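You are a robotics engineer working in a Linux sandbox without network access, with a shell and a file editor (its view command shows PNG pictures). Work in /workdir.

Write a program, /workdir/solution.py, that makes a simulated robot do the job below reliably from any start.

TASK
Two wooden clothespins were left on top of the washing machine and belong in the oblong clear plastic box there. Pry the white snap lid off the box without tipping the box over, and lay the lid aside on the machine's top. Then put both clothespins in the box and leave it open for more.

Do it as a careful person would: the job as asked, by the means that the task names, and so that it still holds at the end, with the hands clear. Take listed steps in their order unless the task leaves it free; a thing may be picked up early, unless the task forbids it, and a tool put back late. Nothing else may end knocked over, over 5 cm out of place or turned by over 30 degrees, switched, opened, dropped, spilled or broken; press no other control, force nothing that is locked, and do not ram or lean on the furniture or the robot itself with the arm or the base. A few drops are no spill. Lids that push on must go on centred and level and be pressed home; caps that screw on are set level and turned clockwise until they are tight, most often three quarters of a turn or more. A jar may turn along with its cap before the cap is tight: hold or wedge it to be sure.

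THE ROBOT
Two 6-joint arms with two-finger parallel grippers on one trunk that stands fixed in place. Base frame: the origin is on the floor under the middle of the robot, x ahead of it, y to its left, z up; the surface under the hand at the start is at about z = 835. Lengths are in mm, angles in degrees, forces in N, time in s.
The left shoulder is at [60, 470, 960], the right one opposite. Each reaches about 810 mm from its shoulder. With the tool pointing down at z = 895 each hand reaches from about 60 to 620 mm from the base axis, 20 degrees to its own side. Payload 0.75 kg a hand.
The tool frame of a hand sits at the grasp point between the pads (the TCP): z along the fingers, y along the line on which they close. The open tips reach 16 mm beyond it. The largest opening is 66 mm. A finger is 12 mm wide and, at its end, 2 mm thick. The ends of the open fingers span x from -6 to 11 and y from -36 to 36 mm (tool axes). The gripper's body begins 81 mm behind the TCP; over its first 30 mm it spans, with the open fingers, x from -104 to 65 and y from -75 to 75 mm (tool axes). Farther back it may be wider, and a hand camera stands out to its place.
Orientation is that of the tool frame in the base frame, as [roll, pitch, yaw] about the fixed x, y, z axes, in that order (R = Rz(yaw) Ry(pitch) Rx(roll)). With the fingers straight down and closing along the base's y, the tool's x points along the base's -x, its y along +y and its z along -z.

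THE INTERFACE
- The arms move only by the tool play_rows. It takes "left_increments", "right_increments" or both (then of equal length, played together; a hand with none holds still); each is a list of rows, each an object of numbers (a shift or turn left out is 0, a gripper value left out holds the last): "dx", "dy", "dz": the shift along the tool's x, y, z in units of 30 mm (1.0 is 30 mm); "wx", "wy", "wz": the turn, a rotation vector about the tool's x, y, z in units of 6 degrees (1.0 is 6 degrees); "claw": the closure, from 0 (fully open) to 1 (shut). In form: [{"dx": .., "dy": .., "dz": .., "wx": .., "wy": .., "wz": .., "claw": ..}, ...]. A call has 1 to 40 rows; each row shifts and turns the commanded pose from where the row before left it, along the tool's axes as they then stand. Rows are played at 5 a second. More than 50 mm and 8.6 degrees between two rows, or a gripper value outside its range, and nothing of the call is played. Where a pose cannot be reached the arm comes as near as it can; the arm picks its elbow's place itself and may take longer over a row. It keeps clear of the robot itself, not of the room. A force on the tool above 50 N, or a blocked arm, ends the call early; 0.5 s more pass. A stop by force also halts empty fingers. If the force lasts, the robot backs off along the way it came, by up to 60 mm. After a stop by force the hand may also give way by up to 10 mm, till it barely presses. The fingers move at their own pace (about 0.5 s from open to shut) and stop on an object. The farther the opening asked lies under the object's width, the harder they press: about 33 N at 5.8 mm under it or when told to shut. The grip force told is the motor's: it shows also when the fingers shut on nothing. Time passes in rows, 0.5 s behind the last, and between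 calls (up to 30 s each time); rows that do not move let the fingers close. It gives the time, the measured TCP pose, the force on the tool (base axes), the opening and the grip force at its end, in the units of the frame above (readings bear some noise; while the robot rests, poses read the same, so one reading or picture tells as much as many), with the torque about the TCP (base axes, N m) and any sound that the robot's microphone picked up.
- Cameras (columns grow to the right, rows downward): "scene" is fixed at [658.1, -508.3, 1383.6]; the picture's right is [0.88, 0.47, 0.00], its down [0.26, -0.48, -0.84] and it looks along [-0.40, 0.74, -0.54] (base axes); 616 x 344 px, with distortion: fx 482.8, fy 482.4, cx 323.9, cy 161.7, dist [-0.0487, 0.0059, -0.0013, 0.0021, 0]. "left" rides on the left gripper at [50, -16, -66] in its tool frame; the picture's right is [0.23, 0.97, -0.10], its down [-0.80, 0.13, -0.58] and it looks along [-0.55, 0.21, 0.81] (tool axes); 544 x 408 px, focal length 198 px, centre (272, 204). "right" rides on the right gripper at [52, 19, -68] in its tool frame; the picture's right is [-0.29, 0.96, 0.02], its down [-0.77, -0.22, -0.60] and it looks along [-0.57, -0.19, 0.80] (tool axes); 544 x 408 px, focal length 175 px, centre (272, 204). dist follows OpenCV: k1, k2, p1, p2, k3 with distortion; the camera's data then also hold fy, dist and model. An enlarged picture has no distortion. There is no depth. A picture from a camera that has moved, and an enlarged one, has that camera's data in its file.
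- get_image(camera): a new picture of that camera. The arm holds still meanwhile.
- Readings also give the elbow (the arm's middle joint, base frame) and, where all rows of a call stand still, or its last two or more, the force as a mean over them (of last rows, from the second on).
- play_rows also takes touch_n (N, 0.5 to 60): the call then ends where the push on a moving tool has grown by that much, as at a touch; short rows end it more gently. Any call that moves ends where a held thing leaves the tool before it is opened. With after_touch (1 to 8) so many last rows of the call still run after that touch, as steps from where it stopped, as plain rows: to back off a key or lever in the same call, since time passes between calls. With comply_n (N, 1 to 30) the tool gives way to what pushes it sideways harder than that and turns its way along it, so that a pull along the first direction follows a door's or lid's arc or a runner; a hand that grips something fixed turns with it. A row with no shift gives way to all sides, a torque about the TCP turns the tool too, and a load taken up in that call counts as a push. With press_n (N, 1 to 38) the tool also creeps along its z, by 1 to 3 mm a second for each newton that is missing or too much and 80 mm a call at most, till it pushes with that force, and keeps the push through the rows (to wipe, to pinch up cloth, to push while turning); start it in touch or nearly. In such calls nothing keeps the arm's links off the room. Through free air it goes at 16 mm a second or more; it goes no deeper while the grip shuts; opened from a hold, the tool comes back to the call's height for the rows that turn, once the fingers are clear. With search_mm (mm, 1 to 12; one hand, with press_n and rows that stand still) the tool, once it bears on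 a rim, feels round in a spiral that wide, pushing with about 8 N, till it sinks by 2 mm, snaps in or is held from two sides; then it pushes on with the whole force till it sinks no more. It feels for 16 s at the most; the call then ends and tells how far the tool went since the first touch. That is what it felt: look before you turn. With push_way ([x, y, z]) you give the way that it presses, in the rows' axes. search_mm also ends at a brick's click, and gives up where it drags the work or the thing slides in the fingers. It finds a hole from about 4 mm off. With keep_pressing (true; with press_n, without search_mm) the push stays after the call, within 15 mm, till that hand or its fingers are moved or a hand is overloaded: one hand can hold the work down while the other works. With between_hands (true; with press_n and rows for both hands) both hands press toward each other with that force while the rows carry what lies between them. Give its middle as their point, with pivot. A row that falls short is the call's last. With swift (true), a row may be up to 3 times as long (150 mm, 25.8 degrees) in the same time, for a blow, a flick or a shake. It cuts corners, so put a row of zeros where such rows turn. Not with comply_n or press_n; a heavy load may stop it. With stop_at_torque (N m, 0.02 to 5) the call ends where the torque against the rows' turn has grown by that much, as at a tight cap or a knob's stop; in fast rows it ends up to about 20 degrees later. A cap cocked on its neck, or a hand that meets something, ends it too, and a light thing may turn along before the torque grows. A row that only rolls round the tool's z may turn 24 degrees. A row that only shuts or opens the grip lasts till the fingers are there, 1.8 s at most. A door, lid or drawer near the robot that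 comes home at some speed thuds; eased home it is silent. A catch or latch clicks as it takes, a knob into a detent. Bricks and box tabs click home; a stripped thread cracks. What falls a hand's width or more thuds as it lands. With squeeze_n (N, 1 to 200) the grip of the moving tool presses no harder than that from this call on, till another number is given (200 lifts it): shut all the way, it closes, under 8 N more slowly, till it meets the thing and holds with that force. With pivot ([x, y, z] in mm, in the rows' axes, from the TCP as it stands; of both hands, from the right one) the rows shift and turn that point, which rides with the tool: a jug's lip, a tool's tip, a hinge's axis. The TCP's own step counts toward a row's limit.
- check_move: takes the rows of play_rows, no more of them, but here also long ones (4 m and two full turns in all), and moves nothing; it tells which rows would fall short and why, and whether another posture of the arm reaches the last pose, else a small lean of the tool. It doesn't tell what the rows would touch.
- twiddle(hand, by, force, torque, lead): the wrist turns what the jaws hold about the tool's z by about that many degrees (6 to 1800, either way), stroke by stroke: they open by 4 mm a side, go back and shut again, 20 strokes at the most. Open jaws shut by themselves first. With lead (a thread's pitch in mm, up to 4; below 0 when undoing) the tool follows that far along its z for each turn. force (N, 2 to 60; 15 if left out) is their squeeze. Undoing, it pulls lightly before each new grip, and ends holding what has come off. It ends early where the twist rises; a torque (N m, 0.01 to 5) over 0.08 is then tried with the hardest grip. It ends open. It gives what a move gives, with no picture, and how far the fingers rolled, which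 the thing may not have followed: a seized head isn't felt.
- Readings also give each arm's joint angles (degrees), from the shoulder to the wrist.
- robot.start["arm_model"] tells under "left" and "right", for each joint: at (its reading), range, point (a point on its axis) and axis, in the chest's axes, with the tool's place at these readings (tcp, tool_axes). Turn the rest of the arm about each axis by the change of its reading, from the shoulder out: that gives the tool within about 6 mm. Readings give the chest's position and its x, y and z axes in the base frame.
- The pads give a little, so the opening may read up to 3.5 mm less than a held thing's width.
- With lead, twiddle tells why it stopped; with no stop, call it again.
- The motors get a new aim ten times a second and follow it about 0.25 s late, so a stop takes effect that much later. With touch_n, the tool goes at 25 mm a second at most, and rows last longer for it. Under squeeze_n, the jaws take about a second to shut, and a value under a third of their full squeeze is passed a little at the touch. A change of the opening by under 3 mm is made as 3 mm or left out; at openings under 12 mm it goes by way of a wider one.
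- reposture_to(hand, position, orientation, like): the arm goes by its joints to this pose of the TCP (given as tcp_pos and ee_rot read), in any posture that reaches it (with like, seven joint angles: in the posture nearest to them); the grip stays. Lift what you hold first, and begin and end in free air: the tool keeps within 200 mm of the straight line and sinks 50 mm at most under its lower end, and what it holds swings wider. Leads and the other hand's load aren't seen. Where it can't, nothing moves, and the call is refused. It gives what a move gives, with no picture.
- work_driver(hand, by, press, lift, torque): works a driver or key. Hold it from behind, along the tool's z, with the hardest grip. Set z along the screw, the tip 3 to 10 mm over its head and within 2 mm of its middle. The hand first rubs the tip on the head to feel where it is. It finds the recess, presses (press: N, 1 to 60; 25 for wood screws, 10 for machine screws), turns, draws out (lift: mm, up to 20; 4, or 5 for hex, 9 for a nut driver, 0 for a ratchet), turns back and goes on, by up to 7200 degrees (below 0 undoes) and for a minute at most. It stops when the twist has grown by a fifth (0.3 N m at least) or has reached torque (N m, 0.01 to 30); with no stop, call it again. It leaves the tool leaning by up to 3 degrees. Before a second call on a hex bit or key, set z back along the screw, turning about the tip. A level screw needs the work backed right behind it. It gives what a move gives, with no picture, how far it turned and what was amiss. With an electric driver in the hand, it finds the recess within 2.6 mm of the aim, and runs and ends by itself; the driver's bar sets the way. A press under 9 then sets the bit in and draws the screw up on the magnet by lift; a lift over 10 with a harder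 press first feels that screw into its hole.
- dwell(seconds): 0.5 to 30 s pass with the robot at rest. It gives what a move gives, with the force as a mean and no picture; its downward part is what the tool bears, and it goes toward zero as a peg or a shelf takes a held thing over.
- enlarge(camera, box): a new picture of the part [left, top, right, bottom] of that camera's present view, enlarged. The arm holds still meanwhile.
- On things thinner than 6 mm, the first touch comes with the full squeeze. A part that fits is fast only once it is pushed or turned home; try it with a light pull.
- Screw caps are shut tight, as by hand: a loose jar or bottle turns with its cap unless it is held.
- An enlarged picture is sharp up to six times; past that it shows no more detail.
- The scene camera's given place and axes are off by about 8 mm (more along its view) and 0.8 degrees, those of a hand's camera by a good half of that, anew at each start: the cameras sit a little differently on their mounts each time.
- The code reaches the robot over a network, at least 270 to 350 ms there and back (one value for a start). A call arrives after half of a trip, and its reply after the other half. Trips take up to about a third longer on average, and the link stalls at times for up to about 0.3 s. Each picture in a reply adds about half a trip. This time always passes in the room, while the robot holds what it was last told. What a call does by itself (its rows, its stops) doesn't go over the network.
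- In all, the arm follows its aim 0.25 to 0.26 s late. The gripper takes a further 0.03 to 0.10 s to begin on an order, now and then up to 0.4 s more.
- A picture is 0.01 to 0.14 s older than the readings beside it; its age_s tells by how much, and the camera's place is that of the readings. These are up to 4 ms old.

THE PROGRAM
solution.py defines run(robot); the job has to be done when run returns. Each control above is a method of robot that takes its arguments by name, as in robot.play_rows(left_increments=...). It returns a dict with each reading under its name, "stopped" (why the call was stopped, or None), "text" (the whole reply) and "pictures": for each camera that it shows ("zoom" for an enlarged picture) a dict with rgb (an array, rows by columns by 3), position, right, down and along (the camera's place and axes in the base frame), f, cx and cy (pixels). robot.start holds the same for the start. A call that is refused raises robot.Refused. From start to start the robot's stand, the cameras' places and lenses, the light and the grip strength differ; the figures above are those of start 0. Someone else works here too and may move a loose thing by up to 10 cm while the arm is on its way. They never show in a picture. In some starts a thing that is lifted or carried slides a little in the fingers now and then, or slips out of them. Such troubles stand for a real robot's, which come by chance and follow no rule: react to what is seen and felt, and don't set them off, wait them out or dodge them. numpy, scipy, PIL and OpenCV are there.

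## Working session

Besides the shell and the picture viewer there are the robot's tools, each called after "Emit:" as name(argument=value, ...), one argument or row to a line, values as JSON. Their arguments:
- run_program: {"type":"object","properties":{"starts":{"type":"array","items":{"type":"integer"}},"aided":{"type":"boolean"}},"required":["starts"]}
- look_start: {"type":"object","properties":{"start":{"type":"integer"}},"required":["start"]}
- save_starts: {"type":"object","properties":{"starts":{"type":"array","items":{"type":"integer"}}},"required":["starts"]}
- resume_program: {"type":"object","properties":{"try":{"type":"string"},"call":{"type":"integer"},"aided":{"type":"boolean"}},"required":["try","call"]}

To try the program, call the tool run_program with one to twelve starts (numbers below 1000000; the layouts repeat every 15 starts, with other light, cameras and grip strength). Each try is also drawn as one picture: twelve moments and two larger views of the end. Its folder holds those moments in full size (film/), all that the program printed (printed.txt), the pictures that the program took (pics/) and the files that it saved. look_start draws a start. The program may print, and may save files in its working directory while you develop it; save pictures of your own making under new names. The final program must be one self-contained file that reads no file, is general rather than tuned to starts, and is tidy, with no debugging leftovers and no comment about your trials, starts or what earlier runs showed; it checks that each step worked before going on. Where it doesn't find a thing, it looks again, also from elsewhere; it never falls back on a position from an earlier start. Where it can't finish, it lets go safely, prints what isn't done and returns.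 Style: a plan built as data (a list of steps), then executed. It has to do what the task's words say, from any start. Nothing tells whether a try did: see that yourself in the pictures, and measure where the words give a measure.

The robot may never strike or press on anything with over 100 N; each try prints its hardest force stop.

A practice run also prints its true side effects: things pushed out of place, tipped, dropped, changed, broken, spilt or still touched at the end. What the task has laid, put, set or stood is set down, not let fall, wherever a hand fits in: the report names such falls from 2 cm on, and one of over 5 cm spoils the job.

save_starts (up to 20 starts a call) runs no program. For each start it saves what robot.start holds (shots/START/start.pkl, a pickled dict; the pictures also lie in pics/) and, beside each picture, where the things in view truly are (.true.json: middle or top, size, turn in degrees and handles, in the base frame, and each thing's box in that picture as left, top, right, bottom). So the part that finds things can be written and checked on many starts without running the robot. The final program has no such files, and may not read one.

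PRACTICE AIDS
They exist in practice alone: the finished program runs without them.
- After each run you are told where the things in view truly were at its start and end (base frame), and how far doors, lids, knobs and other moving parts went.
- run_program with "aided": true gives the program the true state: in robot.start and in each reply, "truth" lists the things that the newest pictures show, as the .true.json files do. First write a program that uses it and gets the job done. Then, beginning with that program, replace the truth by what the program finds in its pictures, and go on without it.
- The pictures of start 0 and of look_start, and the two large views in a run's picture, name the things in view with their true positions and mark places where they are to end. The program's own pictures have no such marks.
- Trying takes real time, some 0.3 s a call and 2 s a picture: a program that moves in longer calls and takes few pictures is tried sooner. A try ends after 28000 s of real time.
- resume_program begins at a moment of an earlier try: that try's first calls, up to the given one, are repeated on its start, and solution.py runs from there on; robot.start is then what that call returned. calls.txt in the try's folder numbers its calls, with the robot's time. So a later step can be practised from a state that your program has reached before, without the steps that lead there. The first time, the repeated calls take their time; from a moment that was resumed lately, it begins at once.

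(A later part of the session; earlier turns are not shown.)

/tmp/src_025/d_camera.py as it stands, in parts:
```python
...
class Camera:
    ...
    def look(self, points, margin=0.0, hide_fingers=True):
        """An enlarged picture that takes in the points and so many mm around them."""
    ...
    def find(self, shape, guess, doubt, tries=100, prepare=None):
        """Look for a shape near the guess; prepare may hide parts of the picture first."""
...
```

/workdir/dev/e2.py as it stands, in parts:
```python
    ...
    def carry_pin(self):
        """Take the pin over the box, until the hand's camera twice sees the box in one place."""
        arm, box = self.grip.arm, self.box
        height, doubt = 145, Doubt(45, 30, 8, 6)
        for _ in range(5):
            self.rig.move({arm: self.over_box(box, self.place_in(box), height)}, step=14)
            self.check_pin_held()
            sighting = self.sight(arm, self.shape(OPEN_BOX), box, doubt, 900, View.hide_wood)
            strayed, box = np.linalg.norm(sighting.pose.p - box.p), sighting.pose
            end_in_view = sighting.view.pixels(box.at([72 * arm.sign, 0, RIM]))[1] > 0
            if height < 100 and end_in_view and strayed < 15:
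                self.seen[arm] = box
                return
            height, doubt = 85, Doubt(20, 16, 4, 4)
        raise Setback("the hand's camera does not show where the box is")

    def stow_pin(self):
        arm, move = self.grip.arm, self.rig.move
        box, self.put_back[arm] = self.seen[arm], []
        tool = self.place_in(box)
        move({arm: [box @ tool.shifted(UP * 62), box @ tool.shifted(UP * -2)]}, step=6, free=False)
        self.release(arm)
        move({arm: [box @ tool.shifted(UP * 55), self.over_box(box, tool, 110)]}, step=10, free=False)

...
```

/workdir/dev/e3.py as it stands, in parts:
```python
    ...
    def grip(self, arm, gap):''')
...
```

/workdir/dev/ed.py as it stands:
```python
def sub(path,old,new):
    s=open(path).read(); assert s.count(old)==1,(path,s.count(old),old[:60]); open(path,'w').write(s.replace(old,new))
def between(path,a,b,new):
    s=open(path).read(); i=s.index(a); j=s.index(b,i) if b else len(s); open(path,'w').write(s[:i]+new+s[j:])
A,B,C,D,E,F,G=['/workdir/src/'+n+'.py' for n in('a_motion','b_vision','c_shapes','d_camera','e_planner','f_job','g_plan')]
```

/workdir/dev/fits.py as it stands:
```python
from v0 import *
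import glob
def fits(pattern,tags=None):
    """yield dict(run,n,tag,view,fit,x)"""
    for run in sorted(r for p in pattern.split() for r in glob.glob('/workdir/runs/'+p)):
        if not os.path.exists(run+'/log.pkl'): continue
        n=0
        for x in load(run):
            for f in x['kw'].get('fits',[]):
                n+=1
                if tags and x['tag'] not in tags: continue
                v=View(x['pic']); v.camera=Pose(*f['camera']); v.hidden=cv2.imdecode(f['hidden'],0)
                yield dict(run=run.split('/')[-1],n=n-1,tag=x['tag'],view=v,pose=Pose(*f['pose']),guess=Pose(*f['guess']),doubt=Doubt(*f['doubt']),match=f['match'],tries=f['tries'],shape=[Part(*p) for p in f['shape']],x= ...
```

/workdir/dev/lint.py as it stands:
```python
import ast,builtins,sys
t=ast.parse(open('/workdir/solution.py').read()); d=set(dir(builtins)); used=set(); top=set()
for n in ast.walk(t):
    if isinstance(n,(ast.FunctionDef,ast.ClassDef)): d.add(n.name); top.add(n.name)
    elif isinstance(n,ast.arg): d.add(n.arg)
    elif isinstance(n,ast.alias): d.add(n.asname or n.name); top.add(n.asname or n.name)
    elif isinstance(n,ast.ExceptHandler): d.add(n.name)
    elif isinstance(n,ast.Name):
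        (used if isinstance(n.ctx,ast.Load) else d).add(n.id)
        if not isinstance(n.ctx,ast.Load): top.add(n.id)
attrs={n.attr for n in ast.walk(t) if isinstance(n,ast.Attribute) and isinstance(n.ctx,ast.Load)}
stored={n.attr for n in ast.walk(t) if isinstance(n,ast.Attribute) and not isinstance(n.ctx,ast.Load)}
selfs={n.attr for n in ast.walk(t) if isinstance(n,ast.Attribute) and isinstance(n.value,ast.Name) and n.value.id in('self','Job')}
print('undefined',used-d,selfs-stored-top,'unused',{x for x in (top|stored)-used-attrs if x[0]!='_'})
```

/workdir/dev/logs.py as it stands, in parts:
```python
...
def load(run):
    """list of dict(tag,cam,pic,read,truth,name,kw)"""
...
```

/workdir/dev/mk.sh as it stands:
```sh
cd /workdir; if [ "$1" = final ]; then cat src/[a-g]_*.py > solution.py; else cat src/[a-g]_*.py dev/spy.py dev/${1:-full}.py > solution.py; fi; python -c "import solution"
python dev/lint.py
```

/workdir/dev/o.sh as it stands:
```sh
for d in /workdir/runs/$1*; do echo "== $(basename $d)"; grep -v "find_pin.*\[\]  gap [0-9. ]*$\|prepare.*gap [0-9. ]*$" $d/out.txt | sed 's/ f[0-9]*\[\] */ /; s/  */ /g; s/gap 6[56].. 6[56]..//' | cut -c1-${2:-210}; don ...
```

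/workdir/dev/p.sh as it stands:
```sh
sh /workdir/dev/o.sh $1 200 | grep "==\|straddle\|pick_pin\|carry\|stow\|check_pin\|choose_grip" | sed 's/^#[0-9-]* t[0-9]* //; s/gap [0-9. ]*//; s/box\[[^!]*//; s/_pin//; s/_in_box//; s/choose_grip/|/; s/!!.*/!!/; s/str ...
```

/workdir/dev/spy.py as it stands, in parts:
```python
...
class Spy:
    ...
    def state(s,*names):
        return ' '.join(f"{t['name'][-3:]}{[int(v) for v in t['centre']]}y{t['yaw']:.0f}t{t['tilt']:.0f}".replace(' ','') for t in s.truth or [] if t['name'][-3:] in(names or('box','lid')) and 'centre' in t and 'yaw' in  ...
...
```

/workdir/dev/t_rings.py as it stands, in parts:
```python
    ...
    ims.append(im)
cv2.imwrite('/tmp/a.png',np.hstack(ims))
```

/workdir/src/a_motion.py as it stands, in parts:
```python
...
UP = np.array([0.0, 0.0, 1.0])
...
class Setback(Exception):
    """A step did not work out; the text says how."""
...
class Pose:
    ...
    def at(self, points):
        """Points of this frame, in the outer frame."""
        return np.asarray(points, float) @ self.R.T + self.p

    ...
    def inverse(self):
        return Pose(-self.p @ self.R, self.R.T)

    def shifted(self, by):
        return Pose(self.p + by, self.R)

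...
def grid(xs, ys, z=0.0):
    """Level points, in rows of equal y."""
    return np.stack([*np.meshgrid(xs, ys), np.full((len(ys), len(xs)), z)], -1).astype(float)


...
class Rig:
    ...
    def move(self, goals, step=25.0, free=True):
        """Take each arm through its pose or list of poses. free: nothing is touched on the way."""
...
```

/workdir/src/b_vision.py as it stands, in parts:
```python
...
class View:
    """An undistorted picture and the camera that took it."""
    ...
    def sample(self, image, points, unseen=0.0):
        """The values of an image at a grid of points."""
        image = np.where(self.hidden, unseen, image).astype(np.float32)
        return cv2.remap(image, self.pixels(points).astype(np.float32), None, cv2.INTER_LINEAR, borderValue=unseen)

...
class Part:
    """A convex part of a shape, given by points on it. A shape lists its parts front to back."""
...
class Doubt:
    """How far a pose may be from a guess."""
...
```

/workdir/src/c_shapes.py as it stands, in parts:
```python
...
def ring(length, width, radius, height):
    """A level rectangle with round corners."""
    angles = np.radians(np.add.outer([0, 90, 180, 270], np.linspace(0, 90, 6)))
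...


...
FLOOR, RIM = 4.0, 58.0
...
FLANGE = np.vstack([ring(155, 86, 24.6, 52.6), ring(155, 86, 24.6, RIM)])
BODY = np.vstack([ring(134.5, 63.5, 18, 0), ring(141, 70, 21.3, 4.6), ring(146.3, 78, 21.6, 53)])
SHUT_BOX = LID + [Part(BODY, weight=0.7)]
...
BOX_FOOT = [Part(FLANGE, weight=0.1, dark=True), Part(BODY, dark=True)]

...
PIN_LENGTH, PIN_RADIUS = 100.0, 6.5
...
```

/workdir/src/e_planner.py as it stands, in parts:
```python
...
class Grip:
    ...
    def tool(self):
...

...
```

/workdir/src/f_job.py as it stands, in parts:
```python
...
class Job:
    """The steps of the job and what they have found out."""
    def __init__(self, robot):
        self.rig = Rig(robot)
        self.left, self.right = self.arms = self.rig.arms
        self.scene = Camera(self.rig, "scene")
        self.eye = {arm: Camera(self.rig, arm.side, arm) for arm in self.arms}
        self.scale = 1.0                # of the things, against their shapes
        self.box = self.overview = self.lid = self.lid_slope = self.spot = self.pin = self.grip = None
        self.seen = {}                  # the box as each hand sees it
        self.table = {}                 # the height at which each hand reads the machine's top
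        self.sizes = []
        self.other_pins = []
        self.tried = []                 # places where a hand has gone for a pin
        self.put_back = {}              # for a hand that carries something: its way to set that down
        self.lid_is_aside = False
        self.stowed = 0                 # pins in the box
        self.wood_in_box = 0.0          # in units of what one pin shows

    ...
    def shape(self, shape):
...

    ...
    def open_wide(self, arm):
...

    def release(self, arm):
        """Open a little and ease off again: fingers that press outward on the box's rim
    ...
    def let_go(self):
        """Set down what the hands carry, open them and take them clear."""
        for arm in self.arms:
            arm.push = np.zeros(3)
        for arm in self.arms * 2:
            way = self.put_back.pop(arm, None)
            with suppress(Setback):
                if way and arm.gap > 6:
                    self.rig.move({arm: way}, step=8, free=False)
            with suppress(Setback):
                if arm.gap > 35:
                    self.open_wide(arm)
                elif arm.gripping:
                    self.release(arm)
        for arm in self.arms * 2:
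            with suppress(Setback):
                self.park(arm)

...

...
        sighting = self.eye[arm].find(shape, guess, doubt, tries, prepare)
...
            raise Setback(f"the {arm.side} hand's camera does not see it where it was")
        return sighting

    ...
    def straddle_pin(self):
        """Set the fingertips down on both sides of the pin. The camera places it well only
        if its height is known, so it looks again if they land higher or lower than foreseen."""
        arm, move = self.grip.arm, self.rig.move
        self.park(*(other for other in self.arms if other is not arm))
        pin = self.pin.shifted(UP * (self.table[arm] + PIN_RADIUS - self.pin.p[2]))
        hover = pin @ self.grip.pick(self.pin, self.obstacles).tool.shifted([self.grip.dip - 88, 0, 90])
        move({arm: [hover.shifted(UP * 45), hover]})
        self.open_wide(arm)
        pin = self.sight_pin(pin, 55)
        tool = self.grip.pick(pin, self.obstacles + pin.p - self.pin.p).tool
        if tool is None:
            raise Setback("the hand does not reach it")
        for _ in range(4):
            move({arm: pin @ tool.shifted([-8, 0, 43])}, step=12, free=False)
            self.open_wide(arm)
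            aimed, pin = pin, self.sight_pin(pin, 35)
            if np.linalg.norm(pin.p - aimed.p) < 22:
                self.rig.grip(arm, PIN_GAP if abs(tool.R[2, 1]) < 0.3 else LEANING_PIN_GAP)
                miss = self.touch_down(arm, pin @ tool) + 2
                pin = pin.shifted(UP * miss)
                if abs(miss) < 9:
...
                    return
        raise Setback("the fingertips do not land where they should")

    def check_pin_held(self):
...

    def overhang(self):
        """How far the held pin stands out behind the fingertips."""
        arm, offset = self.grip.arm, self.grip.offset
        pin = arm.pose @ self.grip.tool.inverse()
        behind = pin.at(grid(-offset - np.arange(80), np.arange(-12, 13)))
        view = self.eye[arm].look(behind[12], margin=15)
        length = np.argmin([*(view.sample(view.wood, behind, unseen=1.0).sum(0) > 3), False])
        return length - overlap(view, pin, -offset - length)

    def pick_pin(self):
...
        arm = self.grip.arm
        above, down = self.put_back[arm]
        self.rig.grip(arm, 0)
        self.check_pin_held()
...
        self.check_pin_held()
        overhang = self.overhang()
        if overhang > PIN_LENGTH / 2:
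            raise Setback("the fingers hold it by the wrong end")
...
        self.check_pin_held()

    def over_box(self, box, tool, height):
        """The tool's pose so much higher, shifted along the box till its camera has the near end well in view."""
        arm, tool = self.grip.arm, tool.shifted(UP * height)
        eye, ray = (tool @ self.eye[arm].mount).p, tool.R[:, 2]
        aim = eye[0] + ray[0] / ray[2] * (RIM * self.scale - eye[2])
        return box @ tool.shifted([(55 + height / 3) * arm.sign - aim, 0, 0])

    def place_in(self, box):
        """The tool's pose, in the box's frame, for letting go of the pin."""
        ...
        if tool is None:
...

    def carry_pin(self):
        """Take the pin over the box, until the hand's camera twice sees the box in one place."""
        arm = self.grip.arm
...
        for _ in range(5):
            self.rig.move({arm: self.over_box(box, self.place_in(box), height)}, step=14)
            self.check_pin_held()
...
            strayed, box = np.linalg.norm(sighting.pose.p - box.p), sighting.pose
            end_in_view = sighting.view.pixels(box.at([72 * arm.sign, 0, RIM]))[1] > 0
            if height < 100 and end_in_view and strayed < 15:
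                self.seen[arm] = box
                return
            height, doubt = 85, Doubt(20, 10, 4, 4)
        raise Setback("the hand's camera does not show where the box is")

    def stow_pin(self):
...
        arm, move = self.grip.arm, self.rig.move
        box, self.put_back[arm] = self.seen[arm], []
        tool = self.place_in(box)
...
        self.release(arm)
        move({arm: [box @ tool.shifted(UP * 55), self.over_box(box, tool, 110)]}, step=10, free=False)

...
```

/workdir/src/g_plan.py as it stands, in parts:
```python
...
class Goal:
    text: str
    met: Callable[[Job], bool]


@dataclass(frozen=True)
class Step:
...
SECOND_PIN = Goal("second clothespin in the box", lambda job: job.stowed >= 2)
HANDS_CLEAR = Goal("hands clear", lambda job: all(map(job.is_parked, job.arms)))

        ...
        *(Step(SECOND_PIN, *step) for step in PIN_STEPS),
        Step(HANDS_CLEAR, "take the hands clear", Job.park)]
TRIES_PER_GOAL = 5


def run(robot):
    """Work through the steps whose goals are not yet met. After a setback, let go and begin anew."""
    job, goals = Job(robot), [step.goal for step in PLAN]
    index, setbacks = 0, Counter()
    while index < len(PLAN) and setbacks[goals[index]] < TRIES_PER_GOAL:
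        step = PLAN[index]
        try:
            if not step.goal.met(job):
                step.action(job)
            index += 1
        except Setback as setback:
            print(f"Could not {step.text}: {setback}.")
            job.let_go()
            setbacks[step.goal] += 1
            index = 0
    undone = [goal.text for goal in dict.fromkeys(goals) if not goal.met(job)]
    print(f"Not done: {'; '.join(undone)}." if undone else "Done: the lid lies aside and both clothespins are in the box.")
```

```bash
cd /workdir/dev; grep -c "def merit" ../src/b_vision.py; cat > e6.py <<'EOF'
from ed import *
sub(C,'''OPEN_BOX = [Part(FLANGE, opaque=False), Part(BODY, weight=0.7)]
''','''OPEN_BOX = [Part(FLANGE, opaque=False), Part(BODY, weight=0.7, opaque=False)]
BOX_FROM_ABOVE = OPEN_BOX + [Part(ring(129.4, 60.4, 17, 6), weight=0.6)]
''')
sub(F,'''    def sight(self, arm, shape, guess, doubt, tries=100, prepare=None):
        sighting = self.eye[arm].find(shape, guess, doubt, tries, prepare)
        if sighting.match < 0.4:''','''    def sight(self, arm, shape, guess, doubt, tries=100, prepare=None, least=0.4):
        sighting = self.eye[arm].find(shape, guess, doubt, tries, prepare)
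        if sighting.match < least:''')
sub(F,'''                    self.put_back[arm] = [pin @ tool.shifted(UP * 120), pin @ tool.shifted(UP * -3)]
''','''                    self.pin, self.put_back[arm] = pin, [pin @ tool.shifted(UP * height) for height in (120, -3)]
''')
between(F,'''    def pick_pin(self):''','''    def over_box''','''    def pick_pin(self):
        """The grip is checked just off the machine, whose white top then lies behind the pin."""
        arm = self.grip.arm
        above, down = self.put_back[arm]
        self.rig.grip(arm, 0)
        self.check_pin_held()
        self.rig.move({arm: down.shifted(UP * 20)}, step=10, free=False)
        self.check_pin_held()
        overhang = self.overhang()
        if overhang > PIN_LENGTH / 2:
            raise Setback("the fingers hold it by the wrong end")
        self.grip = replace(self.grip, offset=np.clip(PIN_LENGTH / 2 - overhang, 0, self.grip.offset + 12))
        self.rig.move({arm: above}, step=12)
        self.check_pin_held()

''')
between(F,'''        arm, box = self.grip.arm, self.box
        height, doubt = 145''','''            strayed, box''','''        arm = self.grip.arm
        level = (self.table[arm] + self.pin.p[2] - PIN_RADIUS) / 2 - 4
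        box, height, doubt = self.box.shifted(UP * (level - self.box.p[2])), 145, Doubt(45, 12, 8, 6)
        for _ in range(5):
            self.rig.move({arm: self.over_box(box, self.place_in(box), height)}, step=14)
            self.check_pin_held()
            sighting = self.sight(arm, self.shape(BOX_FROM_ABOVE), box, doubt, 900, View.hide_wood, least=0.33)
''')
sub(F,'Doubt(20, 16, 4, 4)','Doubt(20, 10, 4, 4)')
sub(F,'''    def stow_pin(self):
''','''    def stow_pin(self):
        """Come down a little from behind, so that the pin's far end passes well inside the rim."""
''')
sub(F,'''        move({arm: [box @ tool.shifted(UP * 62), box @ tool.shifted(UP * -2)]}, step=6, free=False)
''','''        behind = 12 * arm.sign - (tool @ self.grip.tool.inverse()).p[0]
        move({arm: [box @ tool.shifted([behind, 0, 62]), box @ tool.shifted(UP * -2)]}, step=6, free=False)
''')
EOF
python e6.py; cd ..; sh dev/mk.sh
```

```text
1
undefined set() set() unused {'time', 'thing'}
```

Emit:
run_program(
  starts=[119,117,113,124,125,127],
  aided=true,
)

```text
start 119: the program ran to its end; ended at 201 s after 90 calls; force stops 0; side effects: none; picture: runs/029_start119/film.png
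truly, at the start (base frame, mm): food box middle [477.0, -41.0, 879.0], turned 94.0 degrees; wooden clothespin middle [504.0, 134.0, 857.0], turned 94.0 degrees; wooden clothespin middle [579.0, 147.0, 857.0], turned -180.0 degrees; lid middle [477.0, -41.0, 907.0], turned 94.0 degrees; washing machine program dial middle [351.0, -25.0, 776.0], turned to -0.0 degrees (shut 0.0, open 315.0); washing machine power button middle [370.0, -179.0, 760.0], slid to -0.0 (shut 0.0, open 2.0); washing machine soap drawer middle [429.0, 162.0, 770.0], slid to 0.0 (shut 0.0, open 200.0); washing machine start button middle [378.0, -284.0, 760.0], slid to -0.0 (shut 0.0, open 2.0); tumble dryer start button middle [311.0, 343.0, 760.0], slid to -0.0 (shut 0.0, open 2.0)
truly, at the end (base frame, mm): food box middle [472.0, -57.0, 879.0], turned 97.0 degrees; wooden clothespin middle [470.0, -74.0, 861.0], turned 91.0 degrees; food box top [472.0, -57.0, 854.0], turned 97.0 degrees; wooden clothespin middle [473.0, -73.0, 873.0], turned 114.0 degrees; washing machine start button middle [378.0, -284.0, 760.0], slid to -0.0 (shut 0.0, open 2.0); washing machine power button middle [370.0, -179.0, 760.0], slid to -0.0 (shut 0.0, open 2.0); washing machine soap drawer middle [429.0, 162.0, 770.0], slid to 0.0 (shut 0.0, open 200.0); washing machine program dial middle [351.0, -25.0, 776.0], turned to -0.0 degrees (shut 0.0, open 315.0)
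truly, parts that move: washing machine program dial turns from 0 (shut) to 315 (open) degrees: -0 at the start, -0 to -0 on the way, -0 at the end; washing machine power button slides from 0 (shut) to 2 (open) mm: -0 at the start, -0 to -0 on the way, -0 at the end; washing machine soap drawer slides from 0 (shut) to 200 (open) mm: 0 at the start, 0 to 0 on the way, 0 at the end; washing machine start button slides from 0 (shut) to 2 (open) mm: -0 at the start, -0 to -0 on the way, -0 at the end; tumble dryer start button slides from 0 (shut) to 2 (open) mm: -0 at the start, -0 to -0 on the way, -0 at the end
Done: the lid lies aside and both clothespins are in the box.

start 117: the program ran to its end; ended at 209 s after 95 calls; force stops 0; side effects: none; picture: runs/029_start117/film.png
truly, at the start (base frame, mm): food box middle [480.0, -64.0, 880.0], turned 93.0 degrees; wooden clothespin middle [510.0, 111.0, 858.0], turned 93.0 degrees; wooden clothespin middle [605.0, 119.0, 858.0], turned -166.0 degrees; lid middle [480.0, -64.0, 908.0], turned 93.0 degrees; washing machine program dial middle [355.0, -46.0, 778.0], turned to -0.0 degrees (shut 0.0, open 315.0); washing machine soap drawer middle [436.0, 140.0, 771.0], slid to 0.0 (shut 0.0, open 200.0); washing machine power button middle [372.0, -200.0, 762.0], slid to -0.0 (shut 0.0, open 2.0); tumble dryer start button middle [321.0, 323.0, 762.0], slid to -0.0 (shut 0.0, open 2.0); washing machine start button middle [378.0, -305.0, 762.0], slid to -0.0 (shut 0.0, open 2.0)
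truly, at the end (base frame, mm): food box middle [483.0, -70.0, 880.0], turned 93.0 degrees; wooden clothespin middle [508.0, -68.0, 862.0], turned 94.0 degrees; food box top [483.0, -70.0, 855.0], turned 93.0 degrees; wooden clothespin middle [477.0, -74.0, 862.0], turned 90.0 degrees; washing machine power button middle [372.0, -200.0, 762.0], slid to -0.0 (shut 0.0, open 2.0); washing machine start button middle [378.0, -305.0, 762.0], slid to -0.0 (shut 0.0, open 2.0); washing machine program dial middle [355.0, -46.0, 778.0], turned to -0.0 degrees (shut 0.0, open 315.0); washing machine soap drawer middle [436.0, 140.0, 771.0], slid to 0.0 (shut 0.0, open 200.0)
truly, parts that move: washing machine program dial turns from 0 (shut) to 315 (open) degrees: -0 at the start, -0 to -0 on the way, -0 at the end; washing machine soap drawer slides from 0 (shut) to 200 (open) mm: 0 at the start, 0 to 0 on the way, 0 at the end; washing machine power button slides from 0 (shut) to 2 (open) mm: -0 at the start, -0 to -0 on the way, -0 at the end; tumble dryer start button slides from 0 (shut) to 2 (open) mm: -0 at the start, -0 to -0 on the way, -0 at the end; washing machine start button slides from 0 (shut) to 2 (open) mm: -0 at the start, -0 to -0 on the way, -0 at the end
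Done: the lid lies aside and both clothespins are in the box.

start 113: the program ran to its end; ended at 184 s after 89 calls; force stops 0; side effects: none; picture: runs/029_start113/film.png
truly, at the start (base frame, mm): food box middle [406.0, 41.0, 883.0], turned 97.0 degrees; wooden clothespin middle [425.0, 217.0, 861.0], turned 97.0 degrees; food box top [406.0, 41.0, 858.0], turned 97.0 degrees; wooden clothespin middle [519.0, 212.0, 861.0], turned 167.0 degrees; lid middle [406.0, 41.0, 910.0], turned 97.0 degrees; washing machine program dial middle [279.0, 51.0, 781.0], turned to -0.0 degrees (shut 0.0, open 315.0); washing machine soap drawer middle [349.0, 241.0, 774.0], slid to 0.0 (shut 0.0, open 200.0); washing machine power button middle [306.0, -102.0, 765.0], slid to -0.0 (shut 0.0, open 2.0); washing machine start button middle [318.0, -206.0, 765.0], slid to -0.0 (shut 0.0, open 2.0); pillar candle middle [713.0, 99.0, 891.0], turned 52.0 degrees
truly, at the end (base frame, mm): food box middle [403.0, 37.0, 883.0], turned 98.0 degrees; wooden clothespin middle [407.0, 31.0, 865.0], turned 101.0 degrees; food box top [403.0, 37.0, 858.0], turned 98.0 degrees; wooden clothespin middle [404.0, 35.0, 877.0], turned 97.0 degrees; washing machine start button middle [318.0, -206.0, 765.0], slid to -0.0 (shut 0.0, open 2.0); washing machine soap drawer middle [349.0, 241.0, 774.0], slid to 0.0 (shut 0.0, open 200.0); washing machine power button middle [306.0, -102.0, 765.0], slid to -0.0 (shut 0.0, open 2.0); washing machine program dial middle [279.0, 51.0, 781.0], turned to -0.0 degrees (shut 0.0, open 315.0); lid middle [532.0, 43.0, 872.0], turned 96.0 degrees
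truly, parts that move: washing machine program dial turns from 0 (shut) to 315 (open) degrees: -0 at the start, -0 to -0 on the way, -0 at the end; washing machine soap drawer slides from 0 (shut) to 200 (open) mm: 0 at the start, 0 to 0 on the way, 0 at the end; washing machine power button slides from 0 (shut) to 2 (open) mm: -0 at the start, -0 to -0 on the way, -0 at the end; washing machine start button slides from 0 (shut) to 2 (open) mm: -0 at the start, -0 to -0 on the way, -0 at the end
Done: the lid lies aside and both clothespins are in the box.

start 124: the program ran to its end; ended at 191 s after 89 calls; force stops 0; side effects: none; picture: runs/029_start124/film.png
truly, at the start (base frame, mm): food box middle [402.0, -52.0, 873.0], turned 85.0 degrees; wooden clothespin middle [458.0, 116.0, 851.0], turned 85.0 degrees; wooden clothespin middle [538.0, 118.0, 851.0], turned 178.0 degrees; lid middle [402.0, -52.0, 900.0], turned 85.0 degrees; washing machine power button middle [274.0, -170.0, 755.0], slid to -0.0 (shut 0.0, open 2.0); washing machine program dial middle [281.0, -15.0, 771.0], turned to -0.0 degrees (shut 0.0, open 315.0); washing machine start button middle [264.0, -275.0, 755.0], slid to -0.0 (shut 0.0, open 2.0); washing machine soap drawer middle [389.0, 156.0, 764.0], slid to 0.0 (shut 0.0, open 200.0)
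truly, at the end (base frame, mm): food box middle [404.0, -53.0, 873.0], turned 85.0 degrees; wooden clothespin middle [405.0, -57.0, 855.0], turned 88.0 degrees; food box top [404.0, -53.0, 848.0], turned 85.0 degrees; wooden clothespin middle [406.0, -58.0, 868.0], turned 90.0 degrees; washing machine start button middle [264.0, -275.0, 755.0], slid to -0.0 (shut 0.0, open 2.0); washing machine power button middle [274.0, -170.0, 755.0], slid to -0.0 (shut 0.0, open 2.0); washing machine soap drawer middle [389.0, 156.0, 764.0], slid to 0.0 (shut 0.0, open 200.0); lid middle [518.0, -138.0, 862.0], turned 84.0 degrees; washing machine program dial middle [281.0, -15.0, 771.0], turned to -0.0 degrees (shut 0.0, open 315.0)
truly, parts that move: washing machine power button slides from 0 (shut) to 2 (open) mm: -0 at the start, -0 to -0 on the way, -0 at the end; washing machine program dial turns from 0 (shut) to 315 (open) degrees: -0 at the start, -0 to -0 on the way, -0 at the end; washing machine start button slides from 0 (shut) to 2 (open) mm: -0 at the start, -0 to -0 on the way, -0 at the end; washing machine soap drawer slides from 0 (shut) to 200 (open) mm: 0 at the start, 0 to 0 on the way, 0 at the end; washing machine door turns from 0 (shut) to 130 (open) degrees: 0 at the start, 0 to 0 on the way, 0 at the end
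Done: the lid lies aside and both clothespins are in the box.

start 125: the program ran to its end; ended at 219 s after 109 calls; force stops 0; side effects: none; picture: runs/029_start125/film.png
truly, at the start (base frame, mm): food box middle [466.0, -48.0, 873.0], turned 91.0 degrees; wooden clothespin middle [502.0, 125.0, 851.0], turned 91.0 degrees; wooden clothespin middle [598.0, 135.0, 851.0], turned -159.0 degrees; lid middle [466.0, -48.0, 900.0], turned 91.0 degrees; washing machine program dial middle [341.0, -25.0, 771.0], turned to -0.0 degrees (shut 0.0, open 315.0); washing machine power button middle [352.0, -180.0, 755.0], slid to -0.0 (shut 0.0, open 2.0); washing machine soap drawer middle [429.0, 157.0, 764.0], slid to 0.0 (shut 0.0, open 200.0); washing machine start button middle [354.0, -285.0, 755.0], slid to -0.0 (shut 0.0, open 2.0)
truly, at the end (base frame, mm): food box middle [465.0, -51.0, 873.0], turned 90.0 degrees; wooden clothespin middle [470.0, -68.0, 855.0], turned 78.0 degrees; food box top [465.0, -51.0, 849.0], turned 90.0 degrees; wooden clothespin middle [471.0, -61.0, 867.0], turned 93.0 degrees; washing machine start button middle [354.0, -285.0, 755.0], slid to -0.0 (shut 0.0, open 2.0); washing machine power button middle [352.0, -180.0, 755.0], slid to -0.0 (shut 0.0, open 2.0); washing machine soap drawer middle [429.0, 157.0, 764.0], slid to 0.0 (shut 0.0, open 200.0); washing machine program dial middle [341.0, -25.0, 771.0], turned to -0.0 degrees (shut 0.0, open 315.0); lid middle [597.0, -120.0, 862.0], turned 90.0 degrees
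truly, parts that move: washing machine program dial turns from 0 (shut) to 315 (open) degrees: -0 at the start, -0 to -0 on the way, -0 at the end; washing machine power button slides from 0 (shut) to 2 (open) mm: -0 at the start, -0 to -0 on the way, -0 at the end; washing machine soap drawer slides from 0 (shut) to 200 (open) mm: 0 at the start, 0 to 0 on the way, 0 at the end; washing machine start button slides from 0 (shut) to 2 (open) mm: -0 at the start, -0 to -0 on the way, -0 at the end; tumble dryer start button slides from 0 (shut) to 2 (open) mm: -0 at the start, -0 to -0 on the way, -0 at the end
Done: the lid lies aside and both clothespins are in the box.

start 127: the program ran to its end; ended at 212 s after 100 calls; force stops 0; side effects: none; picture: runs/029_start127/film.png
truly, at the start (base frame, mm): food box middle [421.0, -63.0, 880.0], turned 90.0 degrees; wooden clothespin middle [463.0, 109.0, 857.0], turned 90.0 degrees; wooden clothespin middle [562.0, 110.0, 857.0], turned 168.0 degrees; lid middle [421.0, -63.0, 909.0], turned 90.0 degrees; washing machine program dial middle [297.0, -37.0, 777.0], turned to -0.0 degrees (shut 0.0, open 315.0); washing machine soap drawer middle [390.0, 143.0, 770.0], slid to 0.0 (shut 0.0, open 200.0); washing machine power button middle [304.0, -192.0, 761.0], slid to -0.0 (shut 0.0, open 2.0); washing machine start button middle [303.0, -297.0, 761.0], slid to -0.0 (shut 0.0, open 2.0)
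truly, at the end (base frame, mm): food box middle [419.0, -67.0, 880.0], turned 90.0 degrees; wooden clothespin middle [431.0, -68.0, 861.0], turned 91.0 degrees; food box top [419.0, -67.0, 854.0], turned 90.0 degrees; wooden clothespin middle [416.0, -64.0, 861.0], turned 91.0 degrees; washing machine start button middle [303.0, -297.0, 761.0], slid to -0.0 (shut 0.0, open 2.0); washing machine power button middle [304.0, -192.0, 761.0], slid to -0.0 (shut 0.0, open 2.0); washing machine soap drawer middle [390.0, 143.0, 770.0], slid to 0.0 (shut 0.0, open 200.0); washing machine program dial middle [297.0, -37.0, 777.0], turned to -0.0 degrees (shut 0.0, open 315.0); lid middle [552.0, -144.0, 868.0], turned 89.0 degrees
truly, parts that move: washing machine program dial turns from 0 (shut) to 315 (open) degrees: -0 at the start, -0 to -0 on the way, -0 at the end; washing machine soap drawer slides from 0 (shut) to 200 (open) mm: 0 at the start, 0 to 0 on the way, 0 at the end; washing machine power button slides from 0 (shut) to 2 (open) mm: -0 at the start, -0 to -0 on the way, -0 at the end; washing machine start button slides from 0 (shut) to 2 (open) mm: -0 at the start, -0 to -0 on the way, -0 at the end
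Done: the lid lies aside and both clothespins are in the box.
```

```bash
cd /workdir; sh dev/p.sh 029; cd dev; cat > t_o.py <<'EOF'
from fits import *
ims=[]
for run in sorted(glob.glob('/workdir/runs/029*')):
    for x in load(run):
        if x['tag']=='pick_pin' and x['name']=='enlarge':
            v=View(x['pic']); im=np.ascontiguousarray(v.rgb[:,:,::-1].astype(np.uint8))
            c,_=cv2.findContours((v.wood>0.3).astype(np.uint8),cv2.RETR_LIST,cv2.CHAIN_APPROX_NONE); cv2.drawContours(im,c,-1,(0,0,255),1)
            im=cv2.resize(im,None,fx=.55,fy=.55,interpolation=cv2.INTER_AREA); cv2.putText(im,run[-3:],(5,15),0,.5,(0,160,0),1); ims.append(im)
cv2.imwrite('/tmp/a.png',np.vstack([np.hstack(ims[i:i+4]) for i in(0,4,8)]))
EOF
python t_o.py
```

```text
== 029_start113 | left 80 30 0 5 f14[100, 104] =2.02 pick overh=19.0 carry f16[0.51, 0.5] stow check wood_=0.68 | left 80 30 0 5 f20[103, 108] =3.0 pick overh=18.0 carry f22[0.5, 0.5] stow check wood_=0.94 
== 029_start117 | left 48 30 0 15 f14[97, 101] =6.0 pick overh=23.0 carry f16[0.4, 0.44] stow check wood_=0.92 | left 52 30 0 22 f20[149, 147, 124] =28.0 =-2.1 pick overh=23.0 carry f23[0.37, 0.41] stow check wood_=1.98 
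== 029_start119 | left 48 30 0 15 f14[108, 115] =-0.28 pick overh=37.0 carry f16[0.58, 0.56] stow check wood_=0.77 | left 48 30 0 15 f20[87, 86] =-11.0 pick overh=13.0 carry f22[0.59, 0.57] stow check wood_=1.39 
== 029_start124 | left 72 30 0 7 f14[102, 102] =-1.94 pick overh=23.0 carry f16[0.73, 0.67] stow check wood_=0.73 | left 72 30 0 7 f20[97, 98] =-4.0 pick overh=20.0 carry f22[0.7, 0.66] stow check wood_=1.03 
== 029_start125 | left 52 30 0 13 f14[117, 129, 110] =8.0 =-2.1 pick overh=21.0 carry f17[0.66, 0.6] stow check wood_=1.0 | left 52 30 0 12 f21[117, 129, 109] =9.0 =-2.2 pick overh=19.0 carry f24[0.63, 0.6] stow check wood_=1.65 
== 029_start127 | left 57 30 0 12 f17[102, 102, 102] =-1.0 pick overh=19.0 carry f20[0.64, 0.66] stow check wood_=1.09 | left 64 30 0 9 f25[114, 121] =5.0 pick overh=27.0 carry f27[0.64, 0.65] stow check wood_=2.09 
```

View /tmp/a.png

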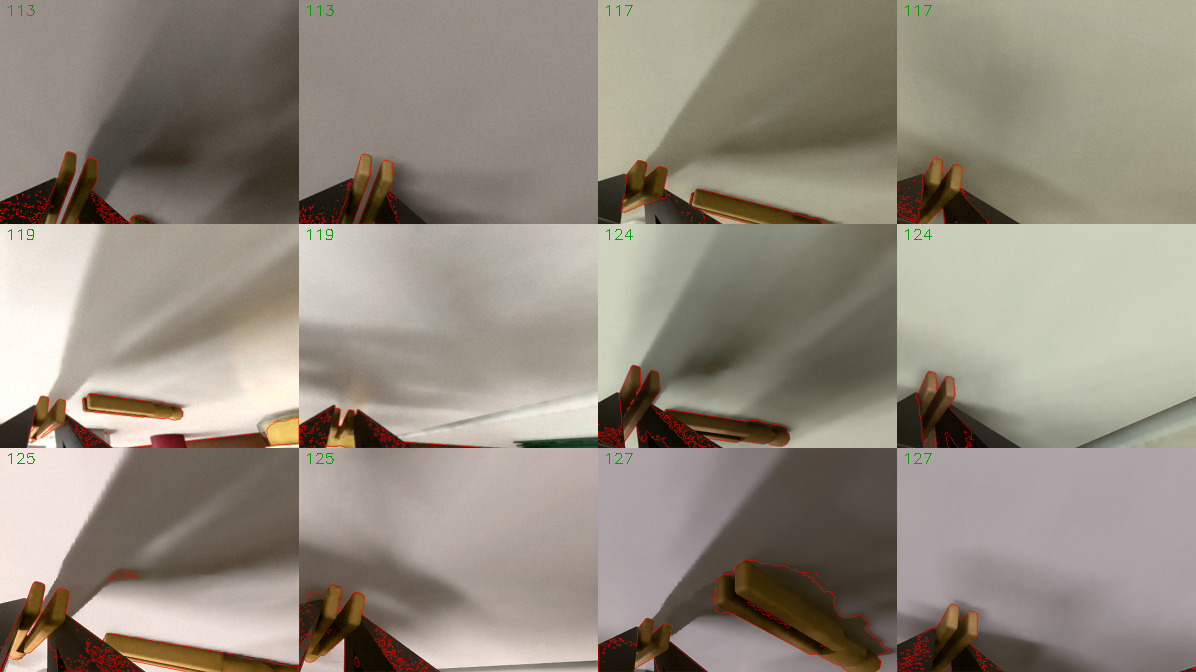

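```bash
cd /workdir/dev; cp -r ../src /tmp/src_029; cat slip.py | head -20; cat > e7.py <<'EOF'
from ed import *
sub(F,'np.arange(-12, 13)))\n        view = self.eye[arm].look(behind[12]','np.arange(-7, 8)))\n        view = self.eye[arm].look(behind[7]')
sub(F,'if abs(miss) < 9:','if -5 < miss < 8:')
sub(F,'''        self.lid_is_aside = False
''','''        self.lid_is_aside = self.pin_leans = False
''')
sub(F,'''        self.release(arm)
        move({arm: [box @ tool.shifted(UP * 55), self.over_box(box, tool, 110)]}, step=10, free=False)
''','''        self.leave_box(tool)

    def leave_box(self, tool):
        """Let go, rise, and see whether wood reaches all the way up the box's far wall."""
        arm, box = self.grip.arm, self.seen[self.grip.arm]
        self.release(arm)
        self.rig.move({arm: [box @ tool.shifted(UP * 55), self.over_box(box, tool, 110)]}, step=10, free=False)
        self.open_wide(arm)
        wall = box.at(grid(np.arange(34, RIM), np.arange(-30, 31), -70 * arm.sign)[..., ::-1] * self.scale)
        view = self.eye[arm].look(wall.reshape(-1, 3)[::50], margin=20)
        self.pin_leans = view.sample(view.wood, wall).sum(0).min() > 4

    def draw_pin_in(self):
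        """Take a leaning pin a little ahead of where it was let go, and draw it back off the rim."""
        arm, box, move = self.grip.arm, self.seen[self.grip.arm], self.rig.move
        tool = self.place_in(box)
        ahead = box @ tool.shifted([-22 * arm.sign, 0, 0])
        move({arm: [self.over_box(box, tool, 110), ahead.shifted(UP * 62)]}, step=14)
        self.rig.grip(arm, 21)
        move({arm: ahead}, step=6, free=False)
        self.rig.grip(arm, 0)
        move({arm: box @ tool.shifted([10 * arm.sign, 0, 5])}, step=6, free=False)
        self.leave_box(tool)
        if self.pin_leans:
            raise Setback("it still leans there")
''')
sub(F,'''        arm = self.grip.arm
        self.open_wide(arm)
        wood = self''','''        arm = self.grip.arm
        wood = self''')
sub(G,'''    met: Callable[[Job], bool]
''','''    met: Callable[[Job], bool]
    tries: int = 5
''')
sub(G,'''HANDS_CLEAR = Goal''','''RIM_FREE = Goal("no clothespin leaning on the box's rim", lambda job: not job.pin_leans, tries=1)
HANDS_CLEAR = Goal''')
sub(G,'''        Step(HANDS_CLEAR, "take the hands clear", Job.park)]
TRIES_PER_GOAL = 5
''','''        Step(RIM_FREE, "draw a clothespin off the rim", Job.draw_pin_in),
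        Step(HANDS_CLEAR, "take the hands clear", Job.park)]
''')
sub(G,'< TRIES_PER_GOAL','< goals[index].tries')
EOF
python e7.py
cat > lean.py <<'EOF'
_pick=Job.pick_pin
def pick_pin(self):
    _pick(self)
    if self.stowed: self.grip=replace(self.grip,offset=self.grip.offset-22)
_stow=Job.stow_pin
def stow_pin(self):
    if not self.stowed: return _stow(self)
    arm=self.grip.arm; self.put_back[arm]=[]; box=self.seen[arm]; tool=self.place_in(box)
    tool=tool.shifted([-10*arm.sign-(tool@self.grip.tool.inverse()).p[0],0,0]); self.place_in=lambda b:tool
    self.rig.move({arm:[box@tool.shifted(UP*70),box@tool.shifted(UP*-2)]},step=6,free=False); self.leave_box(tool); print('leans',self.pin_leans,SPY.state('box','pin'))
PLAN=[replace(s,action={'pick_pin':pick_pin,'stow_pin':stow_pin}.get(s.action.__name__,s.action)) for s in PLAN]
EOF
cat full.py >> lean.py; cd ..; sh dev/mk.sh lean
```

```text
_move=Rig.move; _n=Counter()
def move(self,goals,step=25.0,free=True):
    """test only: open the fingers part of the way"""
    tag=SPY.tag; _n[tag]+=1; k=int(abs(self.start['left_tcp_pos'][0]*10))
    if _n[tag]==1 and tag in('lay_lid_aside','stow_pin'):
        (arm,g),=goals.items(); g=g[-1] if isinstance(g,list) else g; o=arm.goal
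        y=round(SPY.thing('food box')['centre'][0]); lid,pin=CASES[min(CASES,key=lambda c:abs(c-y))]
        part=lid if tag=='lay_lid_aside' else pin
        _move(self,{arm:Pose(o.p+(g.p-o.p)*part,o.R)},step); self.grip(arm,arm.gap+12); self.grip(arm,0)
    _move(self,goals,step,free)
Rig.move=move
CASES={414:(0.02,0.3),436:(0.25,0.7),402:(0.45,1.0),463:(0.7,0.5)}
_run=run
def run(robot):
    global PLAN
    r=Spy(robot); out=open('out.txt','w'); notes=[]
    def say(*a): print(*a,file=out,flush=True)
    def tap(name):
        f=getattr(Job,name)
        def g(*a,**k):
undefined set() set() unused {'thing', 'time'}
```

Emit:
run_program(
  starts=[119,124,108,125],
  aided=true,
)

```text
start 119: the program ran to its end; ended at 262 s after 123 calls; force stops 0; side effects: none; picture: runs/030_start119/film.png
truly, at the start (base frame, mm): food box middle [477.0, -41.0, 879.0], turned 94.0 degrees; wooden clothespin middle [504.0, 134.0, 857.0], turned 94.0 degrees; wooden clothespin middle [579.0, 147.0, 857.0], turned -180.0 degrees; lid middle [477.0, -41.0, 907.0], turned 94.0 degrees; washing machine program dial middle [351.0, -25.0, 776.0], turned to -0.0 degrees (shut 0.0, open 315.0); washing machine power button middle [370.0, -179.0, 760.0], slid to -0.0 (shut 0.0, open 2.0); washing machine soap drawer middle [429.0, 162.0, 770.0], slid to 0.0 (shut 0.0, open 200.0); washing machine start button middle [378.0, -284.0, 760.0], slid to -0.0 (shut 0.0, open 2.0); tumble dryer start button middle [311.0, 343.0, 760.0], slid to -0.0 (shut 0.0, open 2.0)
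truly, at the end (base frame, mm): food box middle [472.0, -40.0, 879.0], turned 96.0 degrees; wooden clothespin middle [449.0, -41.0, 861.0], turned 96.0 degrees; food box top [472.0, -40.0, 854.0], turned 96.0 degrees; wooden clothespin middle [468.0, -56.0, 860.0], turned 95.0 degrees; washing machine start button middle [378.0, -284.0, 760.0], slid to -0.0 (shut 0.0, open 2.0); washing machine power button middle [370.0, -179.0, 760.0], slid to -0.0 (shut 0.0, open 2.0); washing machine soap drawer middle [429.0, 162.0, 770.0], slid to 0.0 (shut 0.0, open 200.0); washing machine program dial middle [351.0, -25.0, 776.0], turned to -0.0 degrees (shut 0.0, open 315.0)
truly, parts that move: washing machine program dial turns from 0 (shut) to 315 (open) degrees: -0 at the start, -0 to -0 on the way, -0 at the end; washing machine power button slides from 0 (shut) to 2 (open) mm: -0 at the start, -0 to -0 on the way, -0 at the end; washing machine soap drawer slides from 0 (shut) to 200 (open) mm: 0 at the start, 0 to 0 on the way, 0 at the end; washing machine start button slides from 0 (shut) to 2 (open) mm: -0 at the start, -0 to -0 on the way, -0 at the end; tumble dryer start button slides from 0 (shut) to 2 (open) mm: -0 at the start, -0 to -0 on the way, -0 at the end
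Could not set the fingers down around the clothespin: the hand's camera does not see it where it was.
leans True box[473,-40,879]y96t0 pin[467,-53,861]y95t0 pin[474,-75,895]y102t90
Done: the lid lies aside and both clothespins are in the box.

start 124: the program ran to its end; ended at 189 s after 90 calls; force stops 0; side effects: none; picture: runs/030_start124/film.png
truly, at the start (base frame, mm): food box middle [402.0, -52.0, 873.0], turned 85.0 degrees; wooden clothespin middle [458.0, 116.0, 851.0], turned 85.0 degrees; wooden clothespin middle [538.0, 118.0, 851.0], turned 178.0 degrees; lid middle [402.0, -52.0, 900.0], turned 85.0 degrees; washing machine power button middle [274.0, -170.0, 755.0], slid to -0.0 (shut 0.0, open 2.0); washing machine program dial middle [281.0, -15.0, 771.0], turned to -0.0 degrees (shut 0.0, open 315.0); washing machine start button middle [264.0, -275.0, 755.0], slid to -0.0 (shut 0.0, open 2.0); washing machine soap drawer middle [389.0, 156.0, 764.0], slid to 0.0 (shut 0.0, open 200.0)
truly, at the end (base frame, mm): food box middle [401.0, -60.0, 873.0], turned 88.0 degrees; wooden clothespin middle [391.0, -53.0, 855.0], turned 70.0 degrees; food box top [401.0, -60.0, 848.0], turned 88.0 degrees; wooden clothespin middle [411.0, -77.0, 855.0], turned 83.0 degrees; washing machine start button middle [264.0, -275.0, 755.0], slid to -0.0 (shut 0.0, open 2.0); washing machine power button middle [274.0, -170.0, 755.0], slid to -0.0 (shut 0.0, open 2.0); washing machine soap drawer middle [389.0, 156.0, 764.0], slid to 0.0 (shut 0.0, open 200.0); lid middle [519.0, -138.0, 862.0], turned 84.0 degrees; washing machine program dial middle [281.0, -15.0, 771.0], turned to -0.0 degrees (shut 0.0, open 315.0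)
truly, parts that move: washing machine power button slides from 0 (shut) to 2 (open) mm: -0 at the start, -0 to -0 on the way, -0 at the end; washing machine program dial turns from 0 (shut) to 315 (open) degrees: -0 at the start, -0 to -0 on the way, -0 at the end; washing machine start button slides from 0 (shut) to 2 (open) mm: -0 at the start, -0 to -0 on the way, -0 at the end; washing machine soap drawer slides from 0 (shut) to 200 (open) mm: 0 at the start, 0 to 0 on the way, 0 at the end
leans False box[401,-60,873]y88t0 pin[391,-53,855]y70t90 pin[411,-77,855]y83t0
Done: the lid lies aside and both clothespins are in the box.

start 108: the program ran to its end; ended at 290 s after 150 calls; force stops 0; side effects: none; picture: runs/030_start108/film.png
truly, at the start (base frame, mm): food box middle [430.0, -175.0, 885.0], turned 84.0 degrees; wooden clothespin middle [487.0, -8.0, 862.0], turned 84.0 degrees; wooden clothespin middle [584.0, -25.0, 862.0], turned 179.0 degrees; lid middle [430.0, -175.0, 914.0], turned 84.0 degrees; tumble dryer program dial middle [352.0, 491.0, 782.0], turned to -0.0 degrees (shut 0.0, open 315.0); washing machine program dial middle [308.0, -138.0, 782.0], turned to -0.0 degrees (shut 0.0, open 315.0); tumble dryer power button middle [344.0, 336.0, 766.0], slid to -0.0 (shut 0.0, open 2.0); hand towel middle [613.0, 461.0, 867.0], its own corners [[742.0, 346.0, 858.0], [745.0, 354.0, 865.0], [749.0, 361.0, 871.0], [728.0, 347.0, 875.0]], 26% lying open
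truly, at the end (base frame, mm): food box middle [436.0, -152.0, 885.0], turned 81.0 degrees; wooden clothespin middle [433.0, -153.0, 866.0], turned 78.0 degrees; wooden clothespin middle [436.0, -135.0, 879.0], turned -102.0 degrees; washing machine power button middle [301.0, -293.0, 766.0], slid to -0.0 (shut 0.0, open 2.0); washing machine program dial middle [308.0, -138.0, 782.0], turned to -0.0 degrees (shut 0.0, open 315.0); tumble dryer start button middle [334.0, 231.0, 766.0], slid to -0.0 (shut 0.0, open 2.0); washing machine start button middle [290.0, -398.0, 766.0], slid to -0.0 (shut 0.0, open 2.0); lid middle [545.0, -250.0, 874.0], turned 84.0 degrees; tumble dryer program dial middle [352.0, 491.0, 782.0], turned to -0.0 degrees (shut 0.0, open 315.0); washing machine soap drawer middle [418.0, 32.0, 775.0], slid to 0.0 (shut 0.0, open 200.0)
truly, parts that move: tumble dryer program dial turns from 0 (shut) to 315 (open) degrees: -0 at the start, -0 to -0 on the way, -0 at the end; washing machine program dial turns from 0 (shut) to 315 (open) degrees: -0 at the start, -0 to -0 on the way, -0 at the end; tumble dryer power button slides from 0 (shut) to 2 (open) mm: -0 at the start, -0 to -0 on the way, -0 at the end; washing machine power button slides from 0 (shut) to 2 (open) mm: -0 at the start, -0 to -0 on the way, -0 at the end; washing machine start button slides from 0 (shut) to 2 (open) mm: -0 at the start, -0 to -0 on the way, -0 at the end; washing machine soap drawer slides from 0 (shut) to 200 (open) mm: 0 at the start, 0 to 0 on the way, 0 at the end; tumble dryer start button slides from 0 (shut) to 2 (open) mm: -0 at the start, -0 to -0 on the way, -0 at the end
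Could not pick the clothespin up: a move ended early (stopped in row 6 (right hand): the held thing left the tool; the commanded pose is now the measured one).
Could not pick the clothespin up: the fingers do not hold the clothespin.
leans False box[436,-152,885]y81t0 pin[433,-153,866]y78t0 pin[436,-135,879]y-102t1
Done: the lid lies aside and both clothespins are in the box.

start 125: the program ran to its end; ended at 228 s after 114 calls; force stops 0; side effects: none; picture: runs/030_start125/film.png
truly, at the start (base frame, mm): food box middle [466.0, -48.0, 873.0], turned 91.0 degrees; wooden clothespin middle [502.0, 125.0, 851.0], turned 91.0 degrees; wooden clothespin middle [598.0, 135.0, 851.0], turned -159.0 degrees; lid middle [466.0, -48.0, 900.0], turned 91.0 degrees; washing machine program dial middle [341.0, -25.0, 771.0], turned to -0.0 degrees (shut 0.0, open 315.0); washing machine power button middle [352.0, -180.0, 755.0], slid to -0.0 (shut 0.0, open 2.0); washing machine soap drawer middle [429.0, 157.0, 764.0], slid to 0.0 (shut 0.0, open 200.0); washing machine start button middle [354.0, -285.0, 755.0], slid to -0.0 (shut 0.0, open 2.0)
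truly, at the end (base frame, mm): food box middle [469.0, -68.0, 873.0], turned 94.0 degrees; wooden clothespin middle [490.0, -77.0, 855.0], turned 90.0 degrees; food box top [469.0, -68.0, 849.0], turned 94.0 degrees; wooden clothespin middle [452.0, -76.0, 855.0], turned 91.0 degrees; washing machine start button middle [354.0, -285.0, 755.0], slid to -0.0 (shut 0.0, open 2.0); washing machine power button middle [352.0, -180.0, 755.0], slid to -0.0 (shut 0.0, open 2.0); washing machine soap drawer middle [429.0, 157.0, 764.0], slid to 0.0 (shut 0.0, open 200.0); washing machine program dial middle [341.0, -25.0, 771.0], turned to -0.0 degrees (shut 0.0, open 315.0); lid middle [597.0, -120.0, 862.0], turned 89.0 degrees
truly, parts that move: washing machine program dial turns from 0 (shut) to 315 (open) degrees: -0 at the start, -0 to -0 on the way, -0 at the end; washing machine power button slides from 0 (shut) to 2 (open) mm: -0 at the start, -0 to -0 on the way, -0 at the end; washing machine soap drawer slides from 0 (shut) to 200 (open) mm: 0 at the start, 0 to 0 on the way, 0 at the end; washing machine start button slides from 0 (shut) to 2 (open) mm: -0 at the start, -0 to -0 on the way, -0 at the end; tumble dryer start button slides from 0 (shut) to 2 (open) mm: -0 at the start, -0 to -0 on the way, -0 at the end; tumble dryer program dial turns from 0 (shut) to 315 (open) degrees: -0 at the start, -0 to -0 on the way, -0 at the end
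leans False box[469,-68,873]y94t0 pin[490,-77,855]y90t0 pin[452,-76,855]y91t90
Done: the lid lies aside and both clothespins are in the box.
```

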